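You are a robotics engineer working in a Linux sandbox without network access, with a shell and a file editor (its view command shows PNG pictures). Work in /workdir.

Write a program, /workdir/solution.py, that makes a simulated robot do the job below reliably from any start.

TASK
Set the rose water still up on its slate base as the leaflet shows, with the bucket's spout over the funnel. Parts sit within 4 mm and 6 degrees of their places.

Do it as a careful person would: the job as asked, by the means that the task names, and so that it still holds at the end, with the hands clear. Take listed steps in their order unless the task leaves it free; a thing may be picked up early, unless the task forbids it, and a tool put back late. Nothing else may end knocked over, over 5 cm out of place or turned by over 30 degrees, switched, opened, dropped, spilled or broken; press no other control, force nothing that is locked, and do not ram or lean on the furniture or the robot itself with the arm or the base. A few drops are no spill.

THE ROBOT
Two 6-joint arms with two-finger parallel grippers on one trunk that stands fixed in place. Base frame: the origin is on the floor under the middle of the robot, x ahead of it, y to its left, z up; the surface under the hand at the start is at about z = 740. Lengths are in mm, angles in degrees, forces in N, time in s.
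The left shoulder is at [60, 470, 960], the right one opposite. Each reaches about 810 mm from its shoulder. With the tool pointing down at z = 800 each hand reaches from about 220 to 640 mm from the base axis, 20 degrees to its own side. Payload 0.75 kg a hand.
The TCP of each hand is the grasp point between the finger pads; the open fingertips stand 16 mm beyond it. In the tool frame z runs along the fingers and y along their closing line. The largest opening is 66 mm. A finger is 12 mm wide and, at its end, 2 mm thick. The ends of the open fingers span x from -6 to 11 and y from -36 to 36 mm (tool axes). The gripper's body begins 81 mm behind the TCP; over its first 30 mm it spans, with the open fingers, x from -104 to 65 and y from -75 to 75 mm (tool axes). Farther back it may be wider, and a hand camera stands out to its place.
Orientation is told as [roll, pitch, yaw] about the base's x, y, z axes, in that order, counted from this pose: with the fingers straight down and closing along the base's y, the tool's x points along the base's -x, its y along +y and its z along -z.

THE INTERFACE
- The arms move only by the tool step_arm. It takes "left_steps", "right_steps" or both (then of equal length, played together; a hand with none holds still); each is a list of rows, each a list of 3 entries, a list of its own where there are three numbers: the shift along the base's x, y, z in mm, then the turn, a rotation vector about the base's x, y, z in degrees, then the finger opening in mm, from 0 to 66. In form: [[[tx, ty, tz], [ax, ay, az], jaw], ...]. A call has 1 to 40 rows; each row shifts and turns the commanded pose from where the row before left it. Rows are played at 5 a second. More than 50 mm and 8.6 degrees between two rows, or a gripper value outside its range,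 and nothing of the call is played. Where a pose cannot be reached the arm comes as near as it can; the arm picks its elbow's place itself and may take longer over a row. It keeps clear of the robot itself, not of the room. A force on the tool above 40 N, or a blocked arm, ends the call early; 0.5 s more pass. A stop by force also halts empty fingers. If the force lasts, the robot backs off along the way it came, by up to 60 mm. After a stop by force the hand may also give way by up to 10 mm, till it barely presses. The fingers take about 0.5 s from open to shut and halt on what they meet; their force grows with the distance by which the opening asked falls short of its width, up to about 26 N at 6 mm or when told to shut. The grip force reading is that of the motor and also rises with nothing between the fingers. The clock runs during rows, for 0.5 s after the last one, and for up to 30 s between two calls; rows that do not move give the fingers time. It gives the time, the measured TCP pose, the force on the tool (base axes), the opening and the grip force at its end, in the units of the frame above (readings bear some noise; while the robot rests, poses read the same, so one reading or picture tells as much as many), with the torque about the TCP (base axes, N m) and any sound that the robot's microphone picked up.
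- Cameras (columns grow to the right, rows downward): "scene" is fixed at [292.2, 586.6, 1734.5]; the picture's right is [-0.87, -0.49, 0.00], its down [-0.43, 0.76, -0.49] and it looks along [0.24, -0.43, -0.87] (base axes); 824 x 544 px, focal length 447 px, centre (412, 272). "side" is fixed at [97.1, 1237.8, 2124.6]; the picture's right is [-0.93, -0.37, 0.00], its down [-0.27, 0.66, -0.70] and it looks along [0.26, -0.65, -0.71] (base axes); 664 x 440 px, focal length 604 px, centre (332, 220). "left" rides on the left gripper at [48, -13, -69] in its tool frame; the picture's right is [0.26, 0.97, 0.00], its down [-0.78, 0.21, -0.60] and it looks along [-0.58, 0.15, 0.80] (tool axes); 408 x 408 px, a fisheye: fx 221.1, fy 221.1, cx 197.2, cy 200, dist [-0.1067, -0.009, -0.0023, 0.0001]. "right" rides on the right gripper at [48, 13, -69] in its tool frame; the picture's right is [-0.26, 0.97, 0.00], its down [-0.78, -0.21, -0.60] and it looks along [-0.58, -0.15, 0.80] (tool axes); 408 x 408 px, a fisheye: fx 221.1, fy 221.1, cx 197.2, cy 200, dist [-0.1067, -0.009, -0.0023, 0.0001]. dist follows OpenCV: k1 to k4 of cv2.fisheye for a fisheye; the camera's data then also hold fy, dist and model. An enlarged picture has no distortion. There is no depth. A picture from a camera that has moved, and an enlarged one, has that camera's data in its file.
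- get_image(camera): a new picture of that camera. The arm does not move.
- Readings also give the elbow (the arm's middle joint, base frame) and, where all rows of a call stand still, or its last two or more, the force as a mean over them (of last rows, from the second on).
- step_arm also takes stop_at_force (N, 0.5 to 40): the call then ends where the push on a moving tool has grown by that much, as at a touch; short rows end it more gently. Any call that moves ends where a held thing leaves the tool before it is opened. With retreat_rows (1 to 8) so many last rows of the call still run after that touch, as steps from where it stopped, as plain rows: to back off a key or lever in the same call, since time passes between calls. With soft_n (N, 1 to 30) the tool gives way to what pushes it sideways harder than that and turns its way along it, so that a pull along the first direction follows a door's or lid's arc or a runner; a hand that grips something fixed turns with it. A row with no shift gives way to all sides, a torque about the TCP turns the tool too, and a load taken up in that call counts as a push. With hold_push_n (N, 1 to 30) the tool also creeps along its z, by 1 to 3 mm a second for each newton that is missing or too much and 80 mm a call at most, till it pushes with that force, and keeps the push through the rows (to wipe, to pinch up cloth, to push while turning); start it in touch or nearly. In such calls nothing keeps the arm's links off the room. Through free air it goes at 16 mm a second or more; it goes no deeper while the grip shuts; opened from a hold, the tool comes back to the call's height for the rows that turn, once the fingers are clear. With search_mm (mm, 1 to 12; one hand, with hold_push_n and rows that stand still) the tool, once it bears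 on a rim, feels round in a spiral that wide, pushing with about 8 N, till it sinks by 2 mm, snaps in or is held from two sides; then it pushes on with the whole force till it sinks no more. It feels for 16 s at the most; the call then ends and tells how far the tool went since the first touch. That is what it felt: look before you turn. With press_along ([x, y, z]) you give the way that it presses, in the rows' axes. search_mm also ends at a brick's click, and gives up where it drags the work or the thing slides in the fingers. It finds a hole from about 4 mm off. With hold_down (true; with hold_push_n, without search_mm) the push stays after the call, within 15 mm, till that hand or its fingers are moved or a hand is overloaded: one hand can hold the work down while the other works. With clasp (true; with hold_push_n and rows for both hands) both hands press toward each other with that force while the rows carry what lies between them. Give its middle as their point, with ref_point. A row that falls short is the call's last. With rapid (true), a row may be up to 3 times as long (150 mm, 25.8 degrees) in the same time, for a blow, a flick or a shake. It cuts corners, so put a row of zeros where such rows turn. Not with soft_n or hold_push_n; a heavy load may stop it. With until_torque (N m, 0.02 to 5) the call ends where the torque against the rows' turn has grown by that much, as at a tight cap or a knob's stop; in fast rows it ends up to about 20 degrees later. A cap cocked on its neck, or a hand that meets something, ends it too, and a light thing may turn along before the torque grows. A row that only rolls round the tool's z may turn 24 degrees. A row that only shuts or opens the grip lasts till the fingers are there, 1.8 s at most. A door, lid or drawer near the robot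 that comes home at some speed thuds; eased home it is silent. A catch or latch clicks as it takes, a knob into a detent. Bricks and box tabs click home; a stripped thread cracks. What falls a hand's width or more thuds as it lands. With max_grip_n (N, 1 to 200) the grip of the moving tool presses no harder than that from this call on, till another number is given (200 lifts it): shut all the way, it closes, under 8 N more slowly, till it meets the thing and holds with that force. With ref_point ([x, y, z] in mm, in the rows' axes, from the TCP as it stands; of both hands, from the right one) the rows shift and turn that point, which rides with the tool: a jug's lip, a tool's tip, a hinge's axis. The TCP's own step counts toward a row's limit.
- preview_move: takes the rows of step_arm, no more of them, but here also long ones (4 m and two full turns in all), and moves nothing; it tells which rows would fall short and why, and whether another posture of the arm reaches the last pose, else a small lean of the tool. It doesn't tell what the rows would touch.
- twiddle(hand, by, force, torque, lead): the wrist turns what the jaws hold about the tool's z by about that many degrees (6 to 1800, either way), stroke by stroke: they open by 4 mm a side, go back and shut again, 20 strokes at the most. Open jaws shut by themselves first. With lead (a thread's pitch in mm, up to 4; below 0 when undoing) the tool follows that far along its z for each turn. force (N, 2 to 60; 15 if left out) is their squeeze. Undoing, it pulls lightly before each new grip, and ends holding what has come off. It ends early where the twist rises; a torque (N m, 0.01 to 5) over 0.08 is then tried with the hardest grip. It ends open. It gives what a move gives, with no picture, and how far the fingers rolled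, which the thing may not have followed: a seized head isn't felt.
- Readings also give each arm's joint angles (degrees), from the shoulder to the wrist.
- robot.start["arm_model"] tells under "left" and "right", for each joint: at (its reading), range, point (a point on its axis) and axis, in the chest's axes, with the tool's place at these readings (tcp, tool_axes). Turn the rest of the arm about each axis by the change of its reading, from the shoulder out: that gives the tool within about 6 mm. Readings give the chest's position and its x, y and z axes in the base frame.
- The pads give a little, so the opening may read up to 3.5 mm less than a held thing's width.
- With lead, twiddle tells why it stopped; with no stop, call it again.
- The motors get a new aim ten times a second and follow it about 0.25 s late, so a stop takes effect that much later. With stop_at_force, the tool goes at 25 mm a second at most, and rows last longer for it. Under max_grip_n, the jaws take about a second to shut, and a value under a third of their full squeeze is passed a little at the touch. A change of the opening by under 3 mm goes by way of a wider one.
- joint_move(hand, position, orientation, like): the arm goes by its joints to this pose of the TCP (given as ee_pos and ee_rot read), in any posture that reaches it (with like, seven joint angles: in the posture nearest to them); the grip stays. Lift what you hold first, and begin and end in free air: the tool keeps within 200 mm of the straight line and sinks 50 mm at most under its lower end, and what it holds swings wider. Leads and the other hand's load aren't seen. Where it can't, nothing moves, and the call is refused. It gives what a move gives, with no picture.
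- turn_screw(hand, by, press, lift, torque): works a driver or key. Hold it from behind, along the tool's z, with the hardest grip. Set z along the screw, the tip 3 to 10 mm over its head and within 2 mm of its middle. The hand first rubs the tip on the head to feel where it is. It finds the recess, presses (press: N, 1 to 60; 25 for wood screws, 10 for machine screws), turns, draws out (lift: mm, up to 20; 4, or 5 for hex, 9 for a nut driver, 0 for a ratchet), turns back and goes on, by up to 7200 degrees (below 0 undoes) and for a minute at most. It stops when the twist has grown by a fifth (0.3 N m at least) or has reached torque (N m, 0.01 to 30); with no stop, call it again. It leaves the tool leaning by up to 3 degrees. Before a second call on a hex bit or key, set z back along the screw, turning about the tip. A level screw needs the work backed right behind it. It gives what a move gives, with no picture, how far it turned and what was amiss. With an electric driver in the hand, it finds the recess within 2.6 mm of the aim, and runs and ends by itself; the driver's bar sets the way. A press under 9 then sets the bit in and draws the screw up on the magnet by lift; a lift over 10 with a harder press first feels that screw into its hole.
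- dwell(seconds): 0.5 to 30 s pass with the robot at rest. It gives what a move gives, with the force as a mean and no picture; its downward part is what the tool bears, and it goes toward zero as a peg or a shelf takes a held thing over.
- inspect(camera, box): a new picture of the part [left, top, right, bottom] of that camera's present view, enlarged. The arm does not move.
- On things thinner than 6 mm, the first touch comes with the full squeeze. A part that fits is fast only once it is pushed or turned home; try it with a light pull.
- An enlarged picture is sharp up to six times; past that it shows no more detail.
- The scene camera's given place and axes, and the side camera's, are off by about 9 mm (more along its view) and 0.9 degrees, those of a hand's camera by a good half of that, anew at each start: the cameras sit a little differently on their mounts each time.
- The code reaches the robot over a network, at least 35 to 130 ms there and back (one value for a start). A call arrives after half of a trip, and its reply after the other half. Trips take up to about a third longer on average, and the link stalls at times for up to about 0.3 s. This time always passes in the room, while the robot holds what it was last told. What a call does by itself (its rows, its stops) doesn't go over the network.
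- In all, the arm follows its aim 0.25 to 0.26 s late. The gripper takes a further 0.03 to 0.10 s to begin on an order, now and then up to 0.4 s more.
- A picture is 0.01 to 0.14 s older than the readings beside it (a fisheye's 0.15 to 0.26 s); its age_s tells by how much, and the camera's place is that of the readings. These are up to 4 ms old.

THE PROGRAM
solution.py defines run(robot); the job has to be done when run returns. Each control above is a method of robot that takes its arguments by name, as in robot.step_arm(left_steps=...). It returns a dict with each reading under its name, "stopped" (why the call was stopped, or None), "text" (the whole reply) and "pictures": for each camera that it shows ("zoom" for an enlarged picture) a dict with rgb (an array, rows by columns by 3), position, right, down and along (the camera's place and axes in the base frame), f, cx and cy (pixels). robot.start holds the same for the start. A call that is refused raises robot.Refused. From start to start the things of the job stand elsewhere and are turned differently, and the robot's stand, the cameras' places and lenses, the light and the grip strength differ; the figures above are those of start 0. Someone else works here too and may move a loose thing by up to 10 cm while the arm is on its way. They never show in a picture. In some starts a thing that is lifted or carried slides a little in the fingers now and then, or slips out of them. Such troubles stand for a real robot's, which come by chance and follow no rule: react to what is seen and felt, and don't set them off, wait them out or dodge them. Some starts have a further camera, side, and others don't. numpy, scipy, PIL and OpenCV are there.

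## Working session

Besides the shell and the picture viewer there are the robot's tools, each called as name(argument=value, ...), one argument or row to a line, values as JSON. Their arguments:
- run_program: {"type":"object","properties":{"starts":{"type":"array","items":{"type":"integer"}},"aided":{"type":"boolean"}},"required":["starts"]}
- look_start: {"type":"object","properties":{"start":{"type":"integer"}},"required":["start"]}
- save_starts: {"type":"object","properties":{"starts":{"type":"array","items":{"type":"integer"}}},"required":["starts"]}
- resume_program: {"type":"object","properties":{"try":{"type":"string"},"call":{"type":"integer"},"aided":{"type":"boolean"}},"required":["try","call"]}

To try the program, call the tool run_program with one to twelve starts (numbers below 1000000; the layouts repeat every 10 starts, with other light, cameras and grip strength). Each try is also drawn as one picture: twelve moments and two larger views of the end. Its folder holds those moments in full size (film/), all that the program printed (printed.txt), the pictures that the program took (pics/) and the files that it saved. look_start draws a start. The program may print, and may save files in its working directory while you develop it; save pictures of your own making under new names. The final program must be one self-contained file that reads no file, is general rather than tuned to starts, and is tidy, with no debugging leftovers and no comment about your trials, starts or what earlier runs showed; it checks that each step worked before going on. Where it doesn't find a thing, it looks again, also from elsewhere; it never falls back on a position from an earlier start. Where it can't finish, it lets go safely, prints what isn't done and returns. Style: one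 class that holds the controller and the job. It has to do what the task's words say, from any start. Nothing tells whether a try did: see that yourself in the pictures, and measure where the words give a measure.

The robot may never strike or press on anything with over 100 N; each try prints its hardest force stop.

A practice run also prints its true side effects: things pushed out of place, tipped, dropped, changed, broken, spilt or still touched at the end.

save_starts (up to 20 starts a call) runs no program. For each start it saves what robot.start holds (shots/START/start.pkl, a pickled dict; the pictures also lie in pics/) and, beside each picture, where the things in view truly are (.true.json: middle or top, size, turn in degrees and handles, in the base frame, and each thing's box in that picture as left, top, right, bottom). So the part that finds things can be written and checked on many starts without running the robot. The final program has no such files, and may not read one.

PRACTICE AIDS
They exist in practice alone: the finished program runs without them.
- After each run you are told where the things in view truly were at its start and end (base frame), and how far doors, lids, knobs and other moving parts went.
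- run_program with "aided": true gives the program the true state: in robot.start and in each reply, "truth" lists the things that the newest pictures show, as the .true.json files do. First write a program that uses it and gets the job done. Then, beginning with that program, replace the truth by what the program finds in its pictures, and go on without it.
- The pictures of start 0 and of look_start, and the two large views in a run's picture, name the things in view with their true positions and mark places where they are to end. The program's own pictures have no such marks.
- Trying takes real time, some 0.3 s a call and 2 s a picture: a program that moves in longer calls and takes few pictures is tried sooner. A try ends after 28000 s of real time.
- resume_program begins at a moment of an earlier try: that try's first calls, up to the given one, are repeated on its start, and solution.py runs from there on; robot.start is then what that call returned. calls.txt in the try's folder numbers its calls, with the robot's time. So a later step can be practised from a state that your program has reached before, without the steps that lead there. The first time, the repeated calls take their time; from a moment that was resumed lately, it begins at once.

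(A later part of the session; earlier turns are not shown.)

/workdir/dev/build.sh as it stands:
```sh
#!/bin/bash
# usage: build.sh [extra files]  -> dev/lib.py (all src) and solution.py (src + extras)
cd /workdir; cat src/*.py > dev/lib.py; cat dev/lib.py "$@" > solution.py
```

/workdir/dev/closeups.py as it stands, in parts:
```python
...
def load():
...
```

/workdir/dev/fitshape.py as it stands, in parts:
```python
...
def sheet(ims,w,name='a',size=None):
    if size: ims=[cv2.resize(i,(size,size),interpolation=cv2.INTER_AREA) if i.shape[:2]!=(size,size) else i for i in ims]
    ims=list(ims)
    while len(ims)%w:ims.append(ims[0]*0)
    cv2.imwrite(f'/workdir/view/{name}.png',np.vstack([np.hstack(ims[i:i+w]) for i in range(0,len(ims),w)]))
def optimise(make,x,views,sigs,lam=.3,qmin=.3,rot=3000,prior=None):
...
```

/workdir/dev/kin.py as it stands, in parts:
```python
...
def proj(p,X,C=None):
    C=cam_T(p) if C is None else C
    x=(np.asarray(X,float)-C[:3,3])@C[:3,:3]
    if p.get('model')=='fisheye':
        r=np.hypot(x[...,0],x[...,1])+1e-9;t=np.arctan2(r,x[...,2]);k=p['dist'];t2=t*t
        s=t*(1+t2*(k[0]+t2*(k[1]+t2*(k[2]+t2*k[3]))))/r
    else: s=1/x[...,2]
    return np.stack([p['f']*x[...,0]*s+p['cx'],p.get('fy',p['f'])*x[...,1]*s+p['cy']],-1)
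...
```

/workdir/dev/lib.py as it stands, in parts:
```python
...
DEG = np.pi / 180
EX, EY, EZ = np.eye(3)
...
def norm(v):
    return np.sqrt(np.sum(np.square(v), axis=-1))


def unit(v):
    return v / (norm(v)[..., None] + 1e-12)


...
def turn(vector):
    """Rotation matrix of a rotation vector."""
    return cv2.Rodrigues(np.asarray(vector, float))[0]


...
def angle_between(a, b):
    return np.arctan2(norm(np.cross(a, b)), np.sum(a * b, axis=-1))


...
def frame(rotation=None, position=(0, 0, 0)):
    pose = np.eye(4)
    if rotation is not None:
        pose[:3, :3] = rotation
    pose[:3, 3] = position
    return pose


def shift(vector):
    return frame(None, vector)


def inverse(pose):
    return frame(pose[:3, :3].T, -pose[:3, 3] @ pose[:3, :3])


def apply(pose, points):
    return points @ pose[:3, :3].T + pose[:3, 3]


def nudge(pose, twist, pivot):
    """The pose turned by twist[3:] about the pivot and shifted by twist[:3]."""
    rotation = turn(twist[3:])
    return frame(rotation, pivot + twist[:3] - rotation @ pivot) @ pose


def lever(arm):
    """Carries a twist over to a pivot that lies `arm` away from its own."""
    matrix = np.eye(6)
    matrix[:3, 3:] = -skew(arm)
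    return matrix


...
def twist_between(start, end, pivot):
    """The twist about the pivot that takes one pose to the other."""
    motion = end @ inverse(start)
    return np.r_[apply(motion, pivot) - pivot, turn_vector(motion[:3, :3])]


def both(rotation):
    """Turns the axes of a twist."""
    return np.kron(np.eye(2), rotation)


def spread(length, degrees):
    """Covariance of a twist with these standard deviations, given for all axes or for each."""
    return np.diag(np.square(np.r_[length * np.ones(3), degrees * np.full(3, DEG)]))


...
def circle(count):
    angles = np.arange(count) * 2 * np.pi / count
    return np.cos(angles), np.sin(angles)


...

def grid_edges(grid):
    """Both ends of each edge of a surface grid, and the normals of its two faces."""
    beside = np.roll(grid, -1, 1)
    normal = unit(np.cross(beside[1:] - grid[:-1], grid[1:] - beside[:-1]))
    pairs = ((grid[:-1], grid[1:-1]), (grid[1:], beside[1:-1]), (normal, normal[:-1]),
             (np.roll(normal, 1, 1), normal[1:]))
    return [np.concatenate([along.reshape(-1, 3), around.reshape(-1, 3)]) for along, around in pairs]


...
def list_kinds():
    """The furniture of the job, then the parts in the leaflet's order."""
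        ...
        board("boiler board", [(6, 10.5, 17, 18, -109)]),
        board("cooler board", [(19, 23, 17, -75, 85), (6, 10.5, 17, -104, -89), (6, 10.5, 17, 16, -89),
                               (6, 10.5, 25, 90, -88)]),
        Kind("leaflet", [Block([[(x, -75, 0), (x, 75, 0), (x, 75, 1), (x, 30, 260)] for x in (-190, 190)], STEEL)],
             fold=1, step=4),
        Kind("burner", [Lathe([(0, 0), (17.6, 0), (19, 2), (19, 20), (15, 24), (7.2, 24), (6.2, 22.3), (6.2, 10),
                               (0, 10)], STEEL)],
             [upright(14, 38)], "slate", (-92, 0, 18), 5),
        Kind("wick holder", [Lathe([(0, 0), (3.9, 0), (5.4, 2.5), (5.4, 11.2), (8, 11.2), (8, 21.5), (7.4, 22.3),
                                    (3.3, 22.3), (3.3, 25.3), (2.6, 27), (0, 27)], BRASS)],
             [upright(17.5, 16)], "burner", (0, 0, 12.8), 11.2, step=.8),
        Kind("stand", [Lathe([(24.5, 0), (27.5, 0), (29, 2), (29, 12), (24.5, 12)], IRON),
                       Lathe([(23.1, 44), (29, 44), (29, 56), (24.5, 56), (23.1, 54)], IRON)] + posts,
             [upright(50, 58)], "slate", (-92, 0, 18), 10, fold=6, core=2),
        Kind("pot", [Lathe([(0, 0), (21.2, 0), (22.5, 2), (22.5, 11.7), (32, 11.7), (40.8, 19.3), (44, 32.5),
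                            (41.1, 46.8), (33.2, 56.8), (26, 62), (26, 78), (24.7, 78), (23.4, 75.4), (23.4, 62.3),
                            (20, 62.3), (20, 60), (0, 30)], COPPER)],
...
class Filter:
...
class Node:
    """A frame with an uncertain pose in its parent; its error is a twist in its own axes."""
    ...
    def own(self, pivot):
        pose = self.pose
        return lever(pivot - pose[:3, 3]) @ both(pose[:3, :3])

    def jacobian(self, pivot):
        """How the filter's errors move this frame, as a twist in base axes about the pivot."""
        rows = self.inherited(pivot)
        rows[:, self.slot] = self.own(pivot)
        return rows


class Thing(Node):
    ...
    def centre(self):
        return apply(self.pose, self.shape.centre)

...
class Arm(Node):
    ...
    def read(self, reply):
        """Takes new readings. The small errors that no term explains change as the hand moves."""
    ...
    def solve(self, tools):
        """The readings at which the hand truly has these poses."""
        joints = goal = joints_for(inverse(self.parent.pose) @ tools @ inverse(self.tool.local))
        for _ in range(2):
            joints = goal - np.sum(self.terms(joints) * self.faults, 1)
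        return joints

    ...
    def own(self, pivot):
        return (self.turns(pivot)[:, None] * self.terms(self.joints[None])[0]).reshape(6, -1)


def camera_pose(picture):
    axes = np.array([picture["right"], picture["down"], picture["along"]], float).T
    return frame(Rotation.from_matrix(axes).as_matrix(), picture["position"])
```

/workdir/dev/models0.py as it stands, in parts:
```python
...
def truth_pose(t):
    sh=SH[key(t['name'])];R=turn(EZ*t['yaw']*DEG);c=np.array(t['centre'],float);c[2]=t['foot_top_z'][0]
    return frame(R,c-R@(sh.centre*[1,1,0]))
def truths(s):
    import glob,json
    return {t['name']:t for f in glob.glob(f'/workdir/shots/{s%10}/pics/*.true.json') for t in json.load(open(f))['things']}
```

```bash
cd /workdir/src; export OMP_NUM_THREADS=1 OPENBLAS_NUM_THREADS=1
python - <<'E'
s=open('a_geometry.py').read()
i=s.index('def grid_edges')
s=s[:i]+'''def grid_faces(grid):
    """The four corners of each face of a surface grid, and its normal, as long as twice its area."""
    beside = np.roll(grid, -1, 1)
    return np.stack([grid[:-1], beside[:-1], grid[1:], beside[1:]], 2), np.cross(beside[1:] - grid[:-1],
                                                                                 grid[1:] - beside[:-1])


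def grid_edges(grid):
    """Both ends of each edge of a surface grid, and the normals of its two faces."""
    beside, normal = np.roll(grid, -1, 1), unit(grid_faces(grid)[1])
    pairs = ((grid[:-1], grid[1:-1]), (grid[1:], beside[1:-1]), (normal, normal[:-1]),
             (np.roll(normal, 1, 1), normal[1:]))
    return [np.concatenate([along.reshape(-1, 3), around.reshape(-1, 3)]) for along, around in pairs]


def evenly(sizes, count):
    """Indices that pick `count` items evenly by their sizes."""
    total = np.cumsum(sizes)
    return np.searchsorted(total, (np.arange(count) + .5) / count * total[-1])


class Shape:
    """A rigid union of solids, with short pieces of all its edges."""

    def __init__(self, solids, step=1.5):
        self.solids = solids
        edges = [grid_edges(solid.grid) for solid in solids]
        start, end, face_a, face_b = (np.concatenate(column) for column in zip(*edges))
        length, bend = norm(end - start), np.sum(face_a * face_b, 1)
        count = np.ceil(length / step).astype(int) * (bend < .9999)
        edge = np.repeat(np.arange(len(count)), count)
        share = (np.arange(len(edge)) - np.repeat(np.cumsum(count) - count, count) + .5) / count[edge]
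        self.point = start[edge] + share[:, None] * (end - start)[edge]
        self.piece = (end - start)[edge] / count[edge, None]
        self.face_a, self.face_b, self.sharp = face_a[edge], face_b[edge], bend[edge] < np.cos(28 * DEG)
        self.height_a, self.height_b = np.sum(self.face_a * self.point, 1), np.sum(self.face_b * self.point, 1)
        self.centre = (start.min(0) + start.max(0)) / 2
        self.radius = norm(start - self.centre).max()

    @cached_property
    def patches(self):
        """For each coloured solid: its colour, points all over it and their normals."""
        found, chance = [], np.random.default_rng(0)
        for solid in self.solids:
            if solid.colour:
                corners, normals = grid_faces(solid.grid)
                pick = evenly(norm(normals).ravel(), 150)
                points = np.sum(corners.reshape(-1, 4, 3)[pick] * chance.dirichlet([.6] * 4, len(pick))[..., None], 1)
                found.append((np.array(solid.colour), points, unit(normals.reshape(-1, 3)[pick])))
        return found

    def distance(self, points):
        return np.min([solid.distance(points) for solid in self.solids], axis=0)

    def hides(self, points, eye, margin):
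        """Which of the lines from the points to the eye come nearer to the shape than the margin."""
        ray, offset = unit(eye - points), self.centre - points
        middle = np.sum(offset * ray, 1)
        half = np.sqrt(np.maximum((self.radius + 2) ** 2 - np.sum(offset ** 2, 1) + middle ** 2, 0))
        gone, last = np.maximum(middle - half, .8), np.minimum(middle + half, norm(eye - points) - 15)
        hidden, live = np.zeros(len(points), bool), np.flatnonzero(gone < last)
        while len(live):
            gap = self.distance(points[live] + gone[live, None] * ray[live])
            hidden[live] = gap < margin
            gone[live] += np.maximum(.9 * gap, 1.2 + .04 * gone[live])
            live = live[(gap >= margin) & (gone[live] < last[live])]
        return hidden

    def contour(self, eye, count):
        """About `count` edge pieces that show from the eye, and which of them lie on an outline."""
        a, b = self.face_a @ eye > self.height_a, self.face_b @ eye > self.height_b
        index = np.flatnonzero((a != b) | (self.sharp & a & b))
        sizes = norm(np.cross(self.piece[index], unit(eye - self.point[index]))) * np.where(a != b, 1, .5)[index]
        index = index[np.unique(evenly(sizes, 2 * count))]
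        index = index[~self.hides(self.point[index], eye, -.3)]
        return index, (a != b)[index]
'''
open('a_geometry.py','w').write(s)
E
cat > d_vision.py <<'E'


# ---------------------------------------------------------------------- vision
# Poses in this section are in the camera's frame; twists are in its axes, about the shape's centre.

BINS = 8


class Picture:
    """An undistorted picture, and the camera node that took it."""

    def __init__(self, data, camera):
        self.camera, self.f, self.middle = camera, data["f"], np.array([data["cx"], data["cy"]])
        self.rgb = np.ascontiguousarray(data["rgb"])
        self.size = np.array(self.rgb.shape[1::-1])
        colours = self.rgb.astype("f4")
        grey = colours.mean(2, keepdims=True)
        self.tones = cv2.GaussianBlur(np.concatenate([grey, 1.7 * (colours - grey)], 2), (0, 0), .6)
        self.made = {}

    def pixels(self, points):
        return self.f * points[..., :2] / np.maximum(points[..., 2:], 1) + self.middle

    def shows(self, points, margin=3):
        pixels = self.pixels(points)
        return np.all((pixels > margin) & (pixels < self.size - margin), -1) & (points[..., 2] > 20)

    def edge_maps(self, blur):
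        """For each of BINS directions, stacked, how near an edge across it is, less what is usual around."""
        if blur not in self.made:
            smooth = cv2.GaussianBlur(self.tones, (0, 0), .7)
            dx, dy = (cv2.Sobel(smooth, -1, *order, scale=1 / 8) / (smooth[..., :1] + 12) for order in ((1, 0), (0, 1)))
            xx, xy, yy = (np.sum(product, 2) for product in (dx * dx, dx * dy, dy * dy))
            faint = max(.015, 3 * float(np.sqrt(np.median(xx + yy))))
            maps = []
            for cos, sin in np.transpose(circle(BINS)).tolist():
                lead = np.maximum((xx - yy) * cos + 2 * xy * sin - .6 * (xx + yy), 0) / .4
                near = cv2.dilate(lead / (xx + yy + faint ** 2), np.ones((int(blur) // 2 * 2 + 1,) * 2))
                near = cv2.GaussianBlur(near, (0, 0), .7 * blur)
                maps.append(np.pad(near - .7 * cv2.blur(near, (8 * int(blur) + 9,) * 2), 1))
            self.made[blur] = np.vstack(maps)
        return self.made[blur]

    def agreement(self, x, y, normals, blur):
        """For each row of pixel places, how well edges with these normals are met there."""
        bins = np.round(np.arctan2(normals[:, 1], normals[:, 0]) / np.pi * BINS) % BINS
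        y = np.clip(y, -.5, self.size[1] + .4) + (bins * (self.size[1] + 2) + .5).astype("f4")
        return cv2.remap(self.edge_maps(blur), x + np.float32(.5), y, cv2.INTER_NEAREST).mean(1)

    def crossings(self, pixels, normals, reach):
        """Along each normal, the offsets at which an edge crosses it squarely, and how clear each is."""
        offsets = np.arange(-np.ceil(reach) - 1, np.ceil(reach) + 1.1, .5)
        line, along = pixels[:, None] + offsets[:, None] * normals[:, None] - .5, normals[:, None, ::-1] * [1, -1]
        strips = [cv2.remap(self.tones, (line + side * along).astype("f4"), None, cv2.INTER_LINEAR,
                            borderMode=cv2.BORDER_REPLICATE) for side in (-1.5, 0, 1.5)]
        mean = sum(strips) / 3
        slope, skewed = norm(mean[:, 2:] - mean[:, :-2]), norm(strips[2] - strips[0])[:, 2:-2] / 3
        before, here, after = slope[:, :-2], slope[:, 1:-1], slope[:, 2:]
        between = np.clip(.25 * (after - before) / (2 * here - after - before + 1e-6), -.3, .3)
        contrast = here / (mean[:, 2:-2, 0] + 12)
        clear = (here >= after) & (here > before)
        clear = clear * contrast ** 2 / (contrast ** 2 + .035 ** 2) * np.exp(-.5 * (skewed / (.35 * here + .3)) ** 2)
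        best = np.argsort(-clear, 1)[:, :6]
        return np.take_along_axis(offsets[2:-2] + between, best, 1), np.take_along_axis(clear, best, 1)

    def colour_miss(self, shape, pose, hidden):
        """How far the hues at the shape's place are from its own."""
        eye, misses = inverse(pose)[:3, 3], [0.0]
        for colour, points, normals in shape.patches:
            points = points[np.sum(unit(eye - points) * normals, 1) > .25]
            points = apply(pose, points[~shape.hides(points, eye, -.3)])
            points = points[self.shows(points) & ~hidden(points)]
            if len(points) >= 8:
                seen = self.rgb[tuple(self.pixels(points).astype(int).T[::-1])] + 2.0
                self.hue = np.median(seen / seen.sum(1, keepdims=True), 0)
                misses.append(norm(self.hue - colour))
        return max(misses)


class Outline:
    """The edges that a shape at some pose draws in a picture."""

    def __init__(self, picture, shape, pose, hidden, count):
        index, outer = shape.contour(inverse(pose)[:3, 3], count)
        points, pieces = apply(pose, shape.point[index]), shape.piece[index] @ pose[:3, :3].T
        keep = picture.shows(points) & ~hidden(points) if hidden else np.ones(len(points), bool)
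        self.share, self.centre = keep.mean() if len(keep) else 0, apply(pose, shape.centre)
        self.points, self.outer, self.pixels = points[keep], outer[keep], picture.pixels(points[keep])
        self.normals = unit(picture.pixels(self.points + .1 * pieces[keep]) - self.pixels)[:, ::-1] * [1, -1]
        self.scale = picture.f / self.points[:, 2]

    def motion(self, directions):
        """Pixels that each edge moves along its direction for each unit of a twist."""
        depth = -np.sum(directions * self.points[:, :2], 1) / self.points[:, 2]
        pull = np.c_[directions, depth] * self.scale[:, None]
        return np.c_[pull, np.cross(self.points - self.centre, pull)]


class Fit:
    """A shape's pose as one picture shows it, with how sure and how good that is."""

    def __init__(self, picture, shape, guess, covariance, hidden, pose):
        self.quality = self.share = 0.0
        pivot, stiffness = apply(guess, shape.centre), np.linalg.inv(covariance)
        for widths in ((2.5, 2.5, 2, 2, 1.5, 1.5), (1.5, 1.5, 1.2, 1, 1, 1), (1, .8, .7, .7, .7, .7)):
            outline = Outline(picture, shape, pose, hidden, 170)
            if len(outline.points) < 12:
                return
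            offsets, clear = picture.crossings(outline.pixels, outline.normals, 3 * widths[0] + 4)
            rows, twist = outline.motion(outline.normals), np.zeros(6)
            gone = lever(apply(pose, shape.centre) - pivot) @ twist_between(guess, pose, pivot)
            trust = np.where(outline.outer, 1, .6) / (.3 ** 2 + (.15 * outline.scale) ** 2)
            trust *= 40 * np.sqrt(outline.share) / len(trust)
            for width in widths:
                width = np.hypot(width, .15 * outline.scale)[:, None]
                misses = offsets - (rows @ twist)[:, None]
                chances = clear * np.exp(-.5 * (misses / width) ** 2)
                met = chances.sum(1)
                weighted = rows.T * trust * met / (met + .15)
                self.information = weighted @ rows
                self.pull = weighted @ (np.sum(chances * misses, 1) / (met + 1e-9))
                step = np.linalg.solve(self.information + stiffness, self.pull - stiffness @ (gone + twist))
                twist, self.pull = twist + step, self.pull - self.information @ step
            pose = nudge(pose, twist, outline.centre)
        misses = (offsets - (rows @ twist)[:, None]) / (1.2 * width)
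        found = [np.max(clear * np.exp(-.5 * (misses - aside) ** 2), 1).mean() for aside in (0, -5, -3.5, 3.5, 5)]
        self.quality = (found[0] - np.mean(found[1:])) / (1 - np.mean(found[1:]))
        self.pose, self.share, self.outline = pose, outline.share, outline


def fit_near(picture, shape, guess, covariance, hidden, tries=2):
    """The best fit of the shape among the poses that the covariance allows around the guess."""
    outline = Outline(picture, shape, guess, hidden, 60)
    poses, chance = [guess], np.random.default_rng(0)
    if len(outline.points) >= 12:
        root = np.linalg.cholesky(covariance)
        across, down = ((outline.motion(0 * outline.normals + axis) @ root).T.astype("f4") for axis in np.eye(2))
        sway = np.sqrt(np.mean(np.sum(across ** 2 + down ** 2, 0)) / 2)
        if sway > 1.5:
            blur = 2 if sway < 25 else 4
            x, y = outline.pixels.T.astype("f4")
            sideways = (outline.motion(outline.normals) @ root).astype("f4")
            values, axes = np.linalg.eigh(sideways.T @ sideways / len(x))
            draws = 1.2 * chance.standard_normal((int(np.clip(12 * sway ** 2, 400, 6000)), 6), "f4")
            for stride in (4, 3, 2, 1.5, 1, 0):
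                scores = picture.agreement(x + draws @ across, y + draws @ down, outline.normals, blur)
                draws = draws[np.argsort(.004 * np.sum(draws ** 2, 1) - scores)]
                best = []
                while len(draws) and len(best) < 12:
                    best.append(draws[0])
                    draws = draws[np.mean(((draws[:, None] - draws[0]) @ sideways.T) ** 2, (1, 2)) > blur ** 2][:600]
                jitter = axes * np.minimum(.3 * stride * blur / np.sqrt(np.abs(values) + 1e-9), .2 * stride)
                draws = np.vstack([best, np.repeat(best, 50, 0)
                                   + chance.standard_normal((50 * len(best), 6), "f4") @ jitter.T]).astype("f4")
            poses = [nudge(guess, root @ draw, outline.centre) for draw in best[:tries]] + poses * int(sway < 4)
    return max((Fit(picture, shape, guess, covariance, hidden, pose) for pose in poses), key=lambda fit: fit.quality)


def scan(picture, shape, rests, places):
    """Slides the shape over the places (x, y, z) in each rest pose; gives each place's best score and pose."""
    view = inverse(picture.camera.pose)
    scores, best = np.full(len(places), -1.0), np.zeros(len(places), int)
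    cells = np.unique(np.round(unit(places - picture.camera.pose[:3, 3])[:, :2] / .3), axis=0, return_inverse=True)[1]
    for cell in range(cells.max() + 1):
        group = np.flatnonzero(cells.ravel() == cell)
        middle = places[group].mean(0)
        steps = ((places[group] - middle) @ view[:3, :3].T).astype("f4")
        for number, rest in enumerate(rests):
            outline = Outline(picture, shape, view @ shift(middle) @ rest, None, 40)
            x, y, z = (steps[:, k, None] + outline.points[:, k].astype("f4") for k in range(3))
            z = np.float32(picture.f) / np.maximum(z, 1)
            score = picture.agreement(x * z + np.float32(picture.middle[0]), y * z + np.float32(picture.middle[1]),
                                      outline.normals, 2 if shape.radius < 100 else 6)
            better = score > scores[group]
            scores[group[better]], best[group[better]] = score[better], number
    return scores, best
E
../dev/build.sh; cd ../dev; cat > t_common.py <<'E'
from lib import *
import pickle,time,sys,json,glob,kin
np.set_printoptions(precision=2,suppress=True,linewidth=170)
KINDS={k.name:k for k in list_kinds()}
def key(n):
    if 'board' in n:return n.replace(' parts','')
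    for k in('slate','stand','pot','burner','wick holder','sieve','column','basket','dome','bottle','funnel','pillar','bucket','coil','pipe'):
        if k in n:return k
def truths(s):return {key(t['name']):t for f in glob.glob(f'/workdir/shots/{s%10}/pics/*.true.json') for t in json.load(open(f))['things']}
def draw(pic,outlines,up=1):
    im=cv2.resize(pic.rgb[:,:,::-1].copy(),None,fx=up,fy=up,interpolation=cv2.INTER_CUBIC)
    for o,c in outlines:
        for a,b in (o.pixels*up).astype(int):
            if 0<=a<im.shape[1] and 0<=b<im.shape[0]:im[b,a]=c
    return im
def sheet(ims,n,name='a'):
    h=max(i.shape[0] for i in ims);w=max(i.shape[1] for i in ims);ims=[np.pad(i,((0,h-i.shape[0]),(0,w-i.shape[1]),(0,0))) for i in ims]
    ims+=[0*ims[0]]*(-len(ims)%n);cv2.imwrite(f'/workdir/view/{name}.png',np.vstack([np.hstack(ims[i:i+n]) for i in range(0,len(ims),n)]))
nothing=lambda p:np.zeros(len(p),bool)
E
cat > t_fit.py <<'E'
from t_common import *
import collections
Q=collections.defaultdict(list);Hue=collections.defaultdict(list);T=0;N=0;bad=[]
for s in range(10,20):
    L=pickle.load(open(f'../runs/007_start{s}/log.pkl','rb'));tr=truths(s)
    for l in L:
        if l['kind']!='pic' or l['tag']!='tile' or l['cam'] not in('scene','side'):continue
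        b=Filter();cam=Node(b,None,camera_pose(l['pic']),spread(9,.9));pic=Picture(l['pic'],cam)
        for n,t in tr.items():
            if t['tilt']>2:continue
            k=KINDS[n];R=turn(EZ*t['yaw']*DEG);c=np.array(t['centre']);c[2]=t['foot_top_z'][0];B=frame(R,c-R@(k.shape.centre*[1,1,0]))
            rel=inverse(cam.pose)@B
            if pic.shows(apply(rel,k.skin)).mean()<.95:continue
            pv=apply(B,k.shape.centre);J=both(cam.pose[:3,:3].T)@cam.jacobian(pv);S=J@b.covariance@J.T+spread(1,1)
            t0=time.time();f=fit_near(pic,k.shape,rel,S,nothing);T+=time.time()-t0;N+=1
            Q[n].append(f.quality)
            if f.quality>.4:
                pic.hue=None;pic.colour_miss(k.shape,f.pose,nothing)
                if pic.hue is not None:Hue[n].append(pic.hue)
            if f.quality<.35 and len(bad)<24 and f.quality>0 and k.shape.radius<100:
                u=pic.pixels(apply(rel,k.shape.centre)).astype(int);im=np.pad(draw(pic,[(f.outline,(0,255,0))],1),((100,100),(100,100),(0,0)))[u[1]:u[1]+200,u[0]:u[0]+200].copy();cv2.putText(im,'%s %.2f'%(n,f.quality),(2,12),0,.45,(0,255,255));bad.append(im)
for n in Q:print('%-13s'%n,len(Q[n]),np.percentile(Q[n],[10,25,50,90]),np.round(np.median(Hue[n],0),3).tolist(),np.percentile(norm(np.array(Hue[n])-np.median(Hue[n],0)),[50,90,100]))
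print(T/N);sheet(bad,8)
E
python t_fit.py
```

```text
Traceback (most recent call last):
  File "/workdir/dev/t_fit.py", line 15, in <module>
    t0=time.time();f=fit_near(pic,k.shape,rel,S,nothing);T+=time.time()-t0;N+=1
                     ~~~~~~~~^^^^^^^^^^^^^^^^^^^^^^^^^^^
  File "/workdir/dev/lib.py", line 752, in fit_near
    scores = picture.agreement(x + draws @ across, y + draws @ down, outline.normals, blur)
  File "/workdir/dev/lib.py", line 654, in agreement
    return cv2.remap(self.edge_maps(blur), x + np.float32(.5), y, cv2.INTER_NEAREST).mean(1)
           ~~~~~~~~~^^^^^^^^^^^^^^^^^^^^^^^^^^^^^^^^^^^^^^^^^^^^^^^^^^^^^^^^^^^^^^^^
cv2.error: OpenCV(4.12.0) /io/opencv/modules/imgproc/src/imgwarp.cpp:1821: error: (-215:Assertion failed) ((map1.type() == CV_32FC2 || map1.type() == CV_16SC2) && map2.empty()) || (map1.type() == CV_32FC1 && map2.type() == CV_32FC1) in function 'remap'
```

```bash
cd /workdir/src; export OMP_NUM_THREADS=1 OPENBLAS_NUM_THREADS=1; python - <<'E'
s=open('d_vision.py').read()
s=s.replace('''        y = np.clip(y, -.5, self.size[1] + .4) + (bins * (self.size[1] + 2) + .5).astype("f4")
''','''        y = np.clip(y, -.5, len(self.rgb) + .4) + (bins * (len(self.rgb) + 2) + .5).astype("f4")
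''')
s=s.replace('''                draws = draws[np.argsort(.004 * np.sum(draws ** 2, 1) - scores)]
                best = []
''','''                draws, best = draws[np.argsort(.004 * np.sum(draws ** 2, 1) - scores)[:500]], []
''').replace('''draws[np.mean(((draws[:, None] - draws[0]) @ sideways.T) ** 2, (1, 2)) > blur ** 2][:600]''','''draws[((draws - draws[0]) @ axes) ** 2 @ values > blur ** 2]''')
open('d_vision.py','w').write(s)
E
../dev/build.sh; cd ../dev; python t_fit.py
```

```text
bottle        37 [0.43 0.64 0.66 0.7 ] [0.425, 0.278, 0.319] [0.03 0.06 0.08]
funnel        33 [0.53 0.67 0.74 0.82] [0.324, 0.332, 0.344] [0.01 0.02 0.04]
pillar        20 [0.65 0.75 0.77 0.83] [0.431, 0.319, 0.25] [0.01 0.02 0.04]
bucket        28 [0.59 0.62 0.64 0.67] [0.556, 0.294, 0.149] [0.02 0.05 0.07]
pipe          26 [0.78 0.8  0.81 0.84] [0.497, 0.306, 0.198] [0.02 0.03 0.05]
slate         34 [0.38 0.65 0.72 0.77] [0.48, 0.375, 0.142] [0.02 0.04 0.06]
wick holder   37 [0.17 0.4  0.54 0.66] [0.456, 0.363, 0.176] [0.04 0.06 0.09]
dome          33 [0.69 0.72 0.74 0.78] [0.513, 0.302, 0.186] [0.02 0.02 0.03]
coil          36 [0.3  0.48 0.53 0.61] [0.514, 0.365, 0.113] [0.02 0.03 0.09]
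burner        44 [0.2  0.48 0.63 0.73] [0.325, 0.333, 0.34] [0.01 0.04 0.07]
pot           40 [0.13 0.43 0.7  0.75] [0.523, 0.298, 0.177] [0.02 0.04 0.05]
column        32 [0.34 0.6  0.63 0.69] [0.507, 0.301, 0.187] [0.02 0.11 0.12]
basket        40 [0.41 0.48 0.55 0.62] [0.406, 0.301, 0.305] [0.03 0.07 0.09]
stand         20 [0.45 0.48 0.53 0.58] [0.336, 0.333, 0.329] [0.03 0.12 0.15]
boiler board  11 [0.43 0.5  0.66 0.69] [0.403, 0.337, 0.257] [0.01 0.04 0.04]
cooler board  17 [0.34 0.52 0.58 0.64] [0.409, 0.337, 0.251] [0.01 0.02 0.02]
sieve         36 [0.13 0.2  0.65 0.74] [0.464, 0.309, 0.227] [0.01 0.04 0.12]
0.13035579082620052
```

View /workdir/view/a.png

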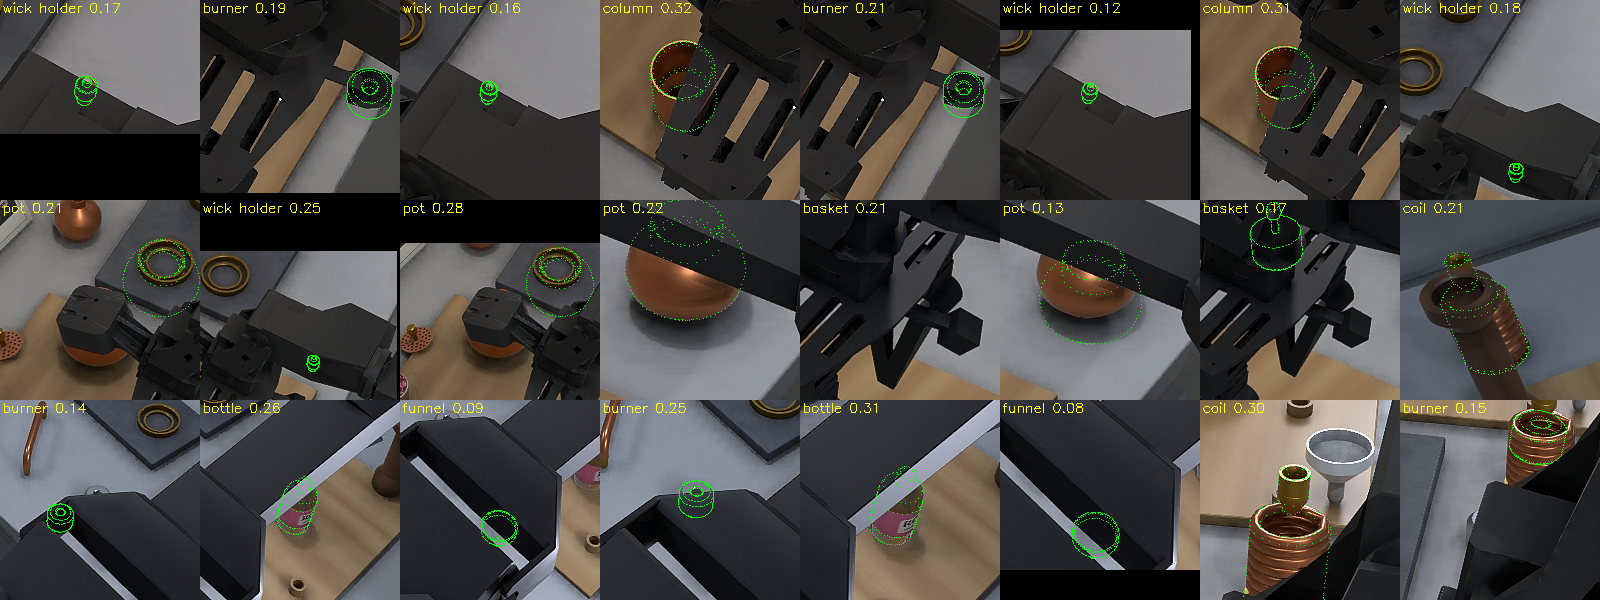

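```bash
cd /workdir/dev; export OMP_NUM_THREADS=1 OPENBLAS_NUM_THREADS=1; cat > leaf.py <<'E'
from t_common import *
ims=[]
for s in range(10,20):
    L=pickle.load(open(f'../runs/007_start{s}/log.pkl','rb'));tr=truths(s)
    for i,l in enumerate(L):
        if l['kind']!='pic' or l['tag']!='tile' or l['cam'] not in('scene','side'):continue
        p=l['pic'];X=np.array([(x,y,z) for x,z in((690,740),(800,1000),(860,740)) for y in(80,460)]);u=kin.proj(p,X);H,W=p['rgb'].shape[:2]
        ok=((u>0)&(u<[W,H])).all(1).sum()
        if ok>=5:print(s,i,l['cam'],ok,np.array(p['position']).astype(int));ims.append(p['rgb'][:,:,::-1].copy())
sheet(ims[:4],2)
E
python leaf.py
```

```text
13 6 scene 5 [ 312  766 1468]
```

View /workdir/view/a.png

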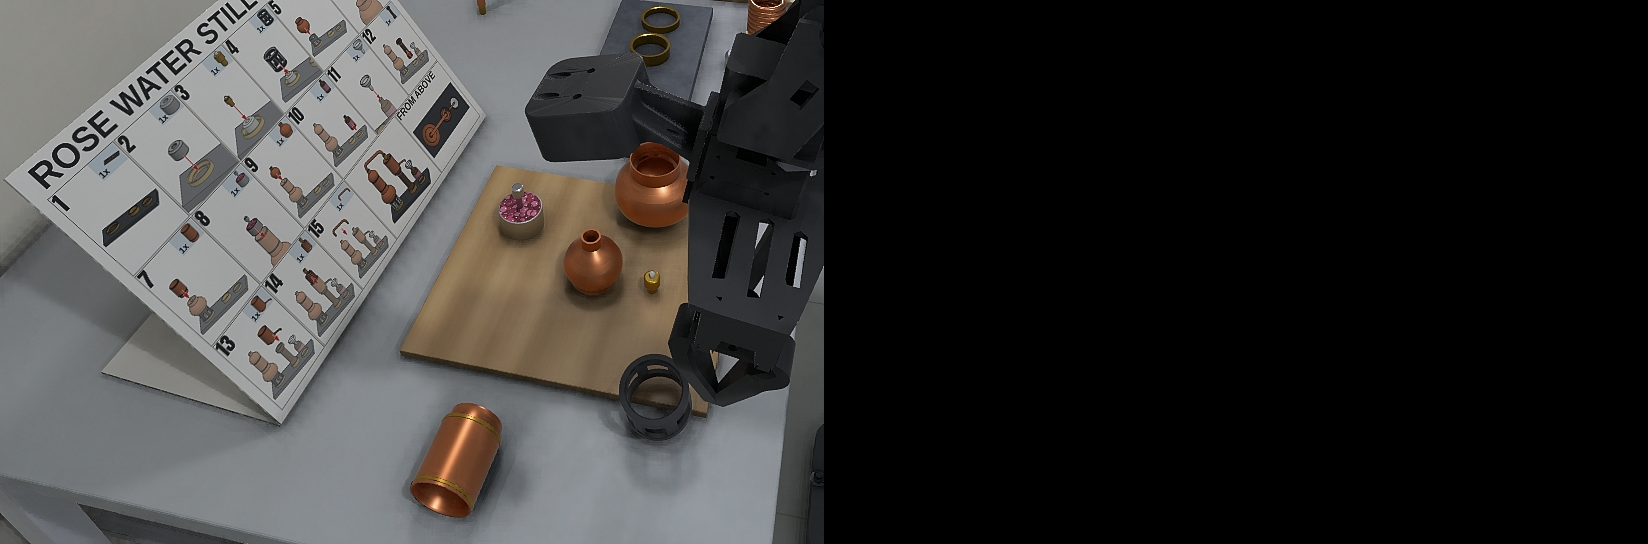

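```bash
cd /workdir/dev; export OMP_NUM_THREADS=1 OPENBLAS_NUM_THREADS=1; cat > leaf.py <<'E'
from t_common import *
L=pickle.load(open(f'../runs/007_start13/log.pkl','rb'));p=L[6]['pic'];C=camera_pose(p)
ray=lambda u:C[:3,:3]@np.r_[(np.array(u)-[p['cx'],p['cy']])/p['f'],1]
def hit(u,n,x):r=ray(u);return C[:3,3]+r*((x-C[:3,3])@n)/(r@n)
a,b,c=(hit(u,EZ,EZ*741) for u in((280,424),(486,117),(103,372)));t=hit((5,178),unit(b-a),a)
print(a,b,c,t,norm(b-a),norm(t-a),norm(c-a),np.degrees(angle_between(t-a,EZ)))
ex=unit(b-a);ey=unit(t-a);X,Y=np.meshgrid(np.arange(-10,400,.5),np.arange(290,-10,-.5));u=(kin.proj(p,a+X[...,None]*ex+Y[...,None]*ey)-.5).astype('f4')
cv2.imwrite('../view/a.png',cv2.remap(p['rgb'][:,:,::-1],u,None,cv2.INTER_CUBIC))
E
python leaf.py
```

```text
[716.87 441.74 741.  ] [683.51  31.59 741.  ] [900.68 430.43 741.  ] [ 864.36  429.74 1001.48] 411.5014246762289 299.5793775287777 184.15091101809233 29.599191293214222
```

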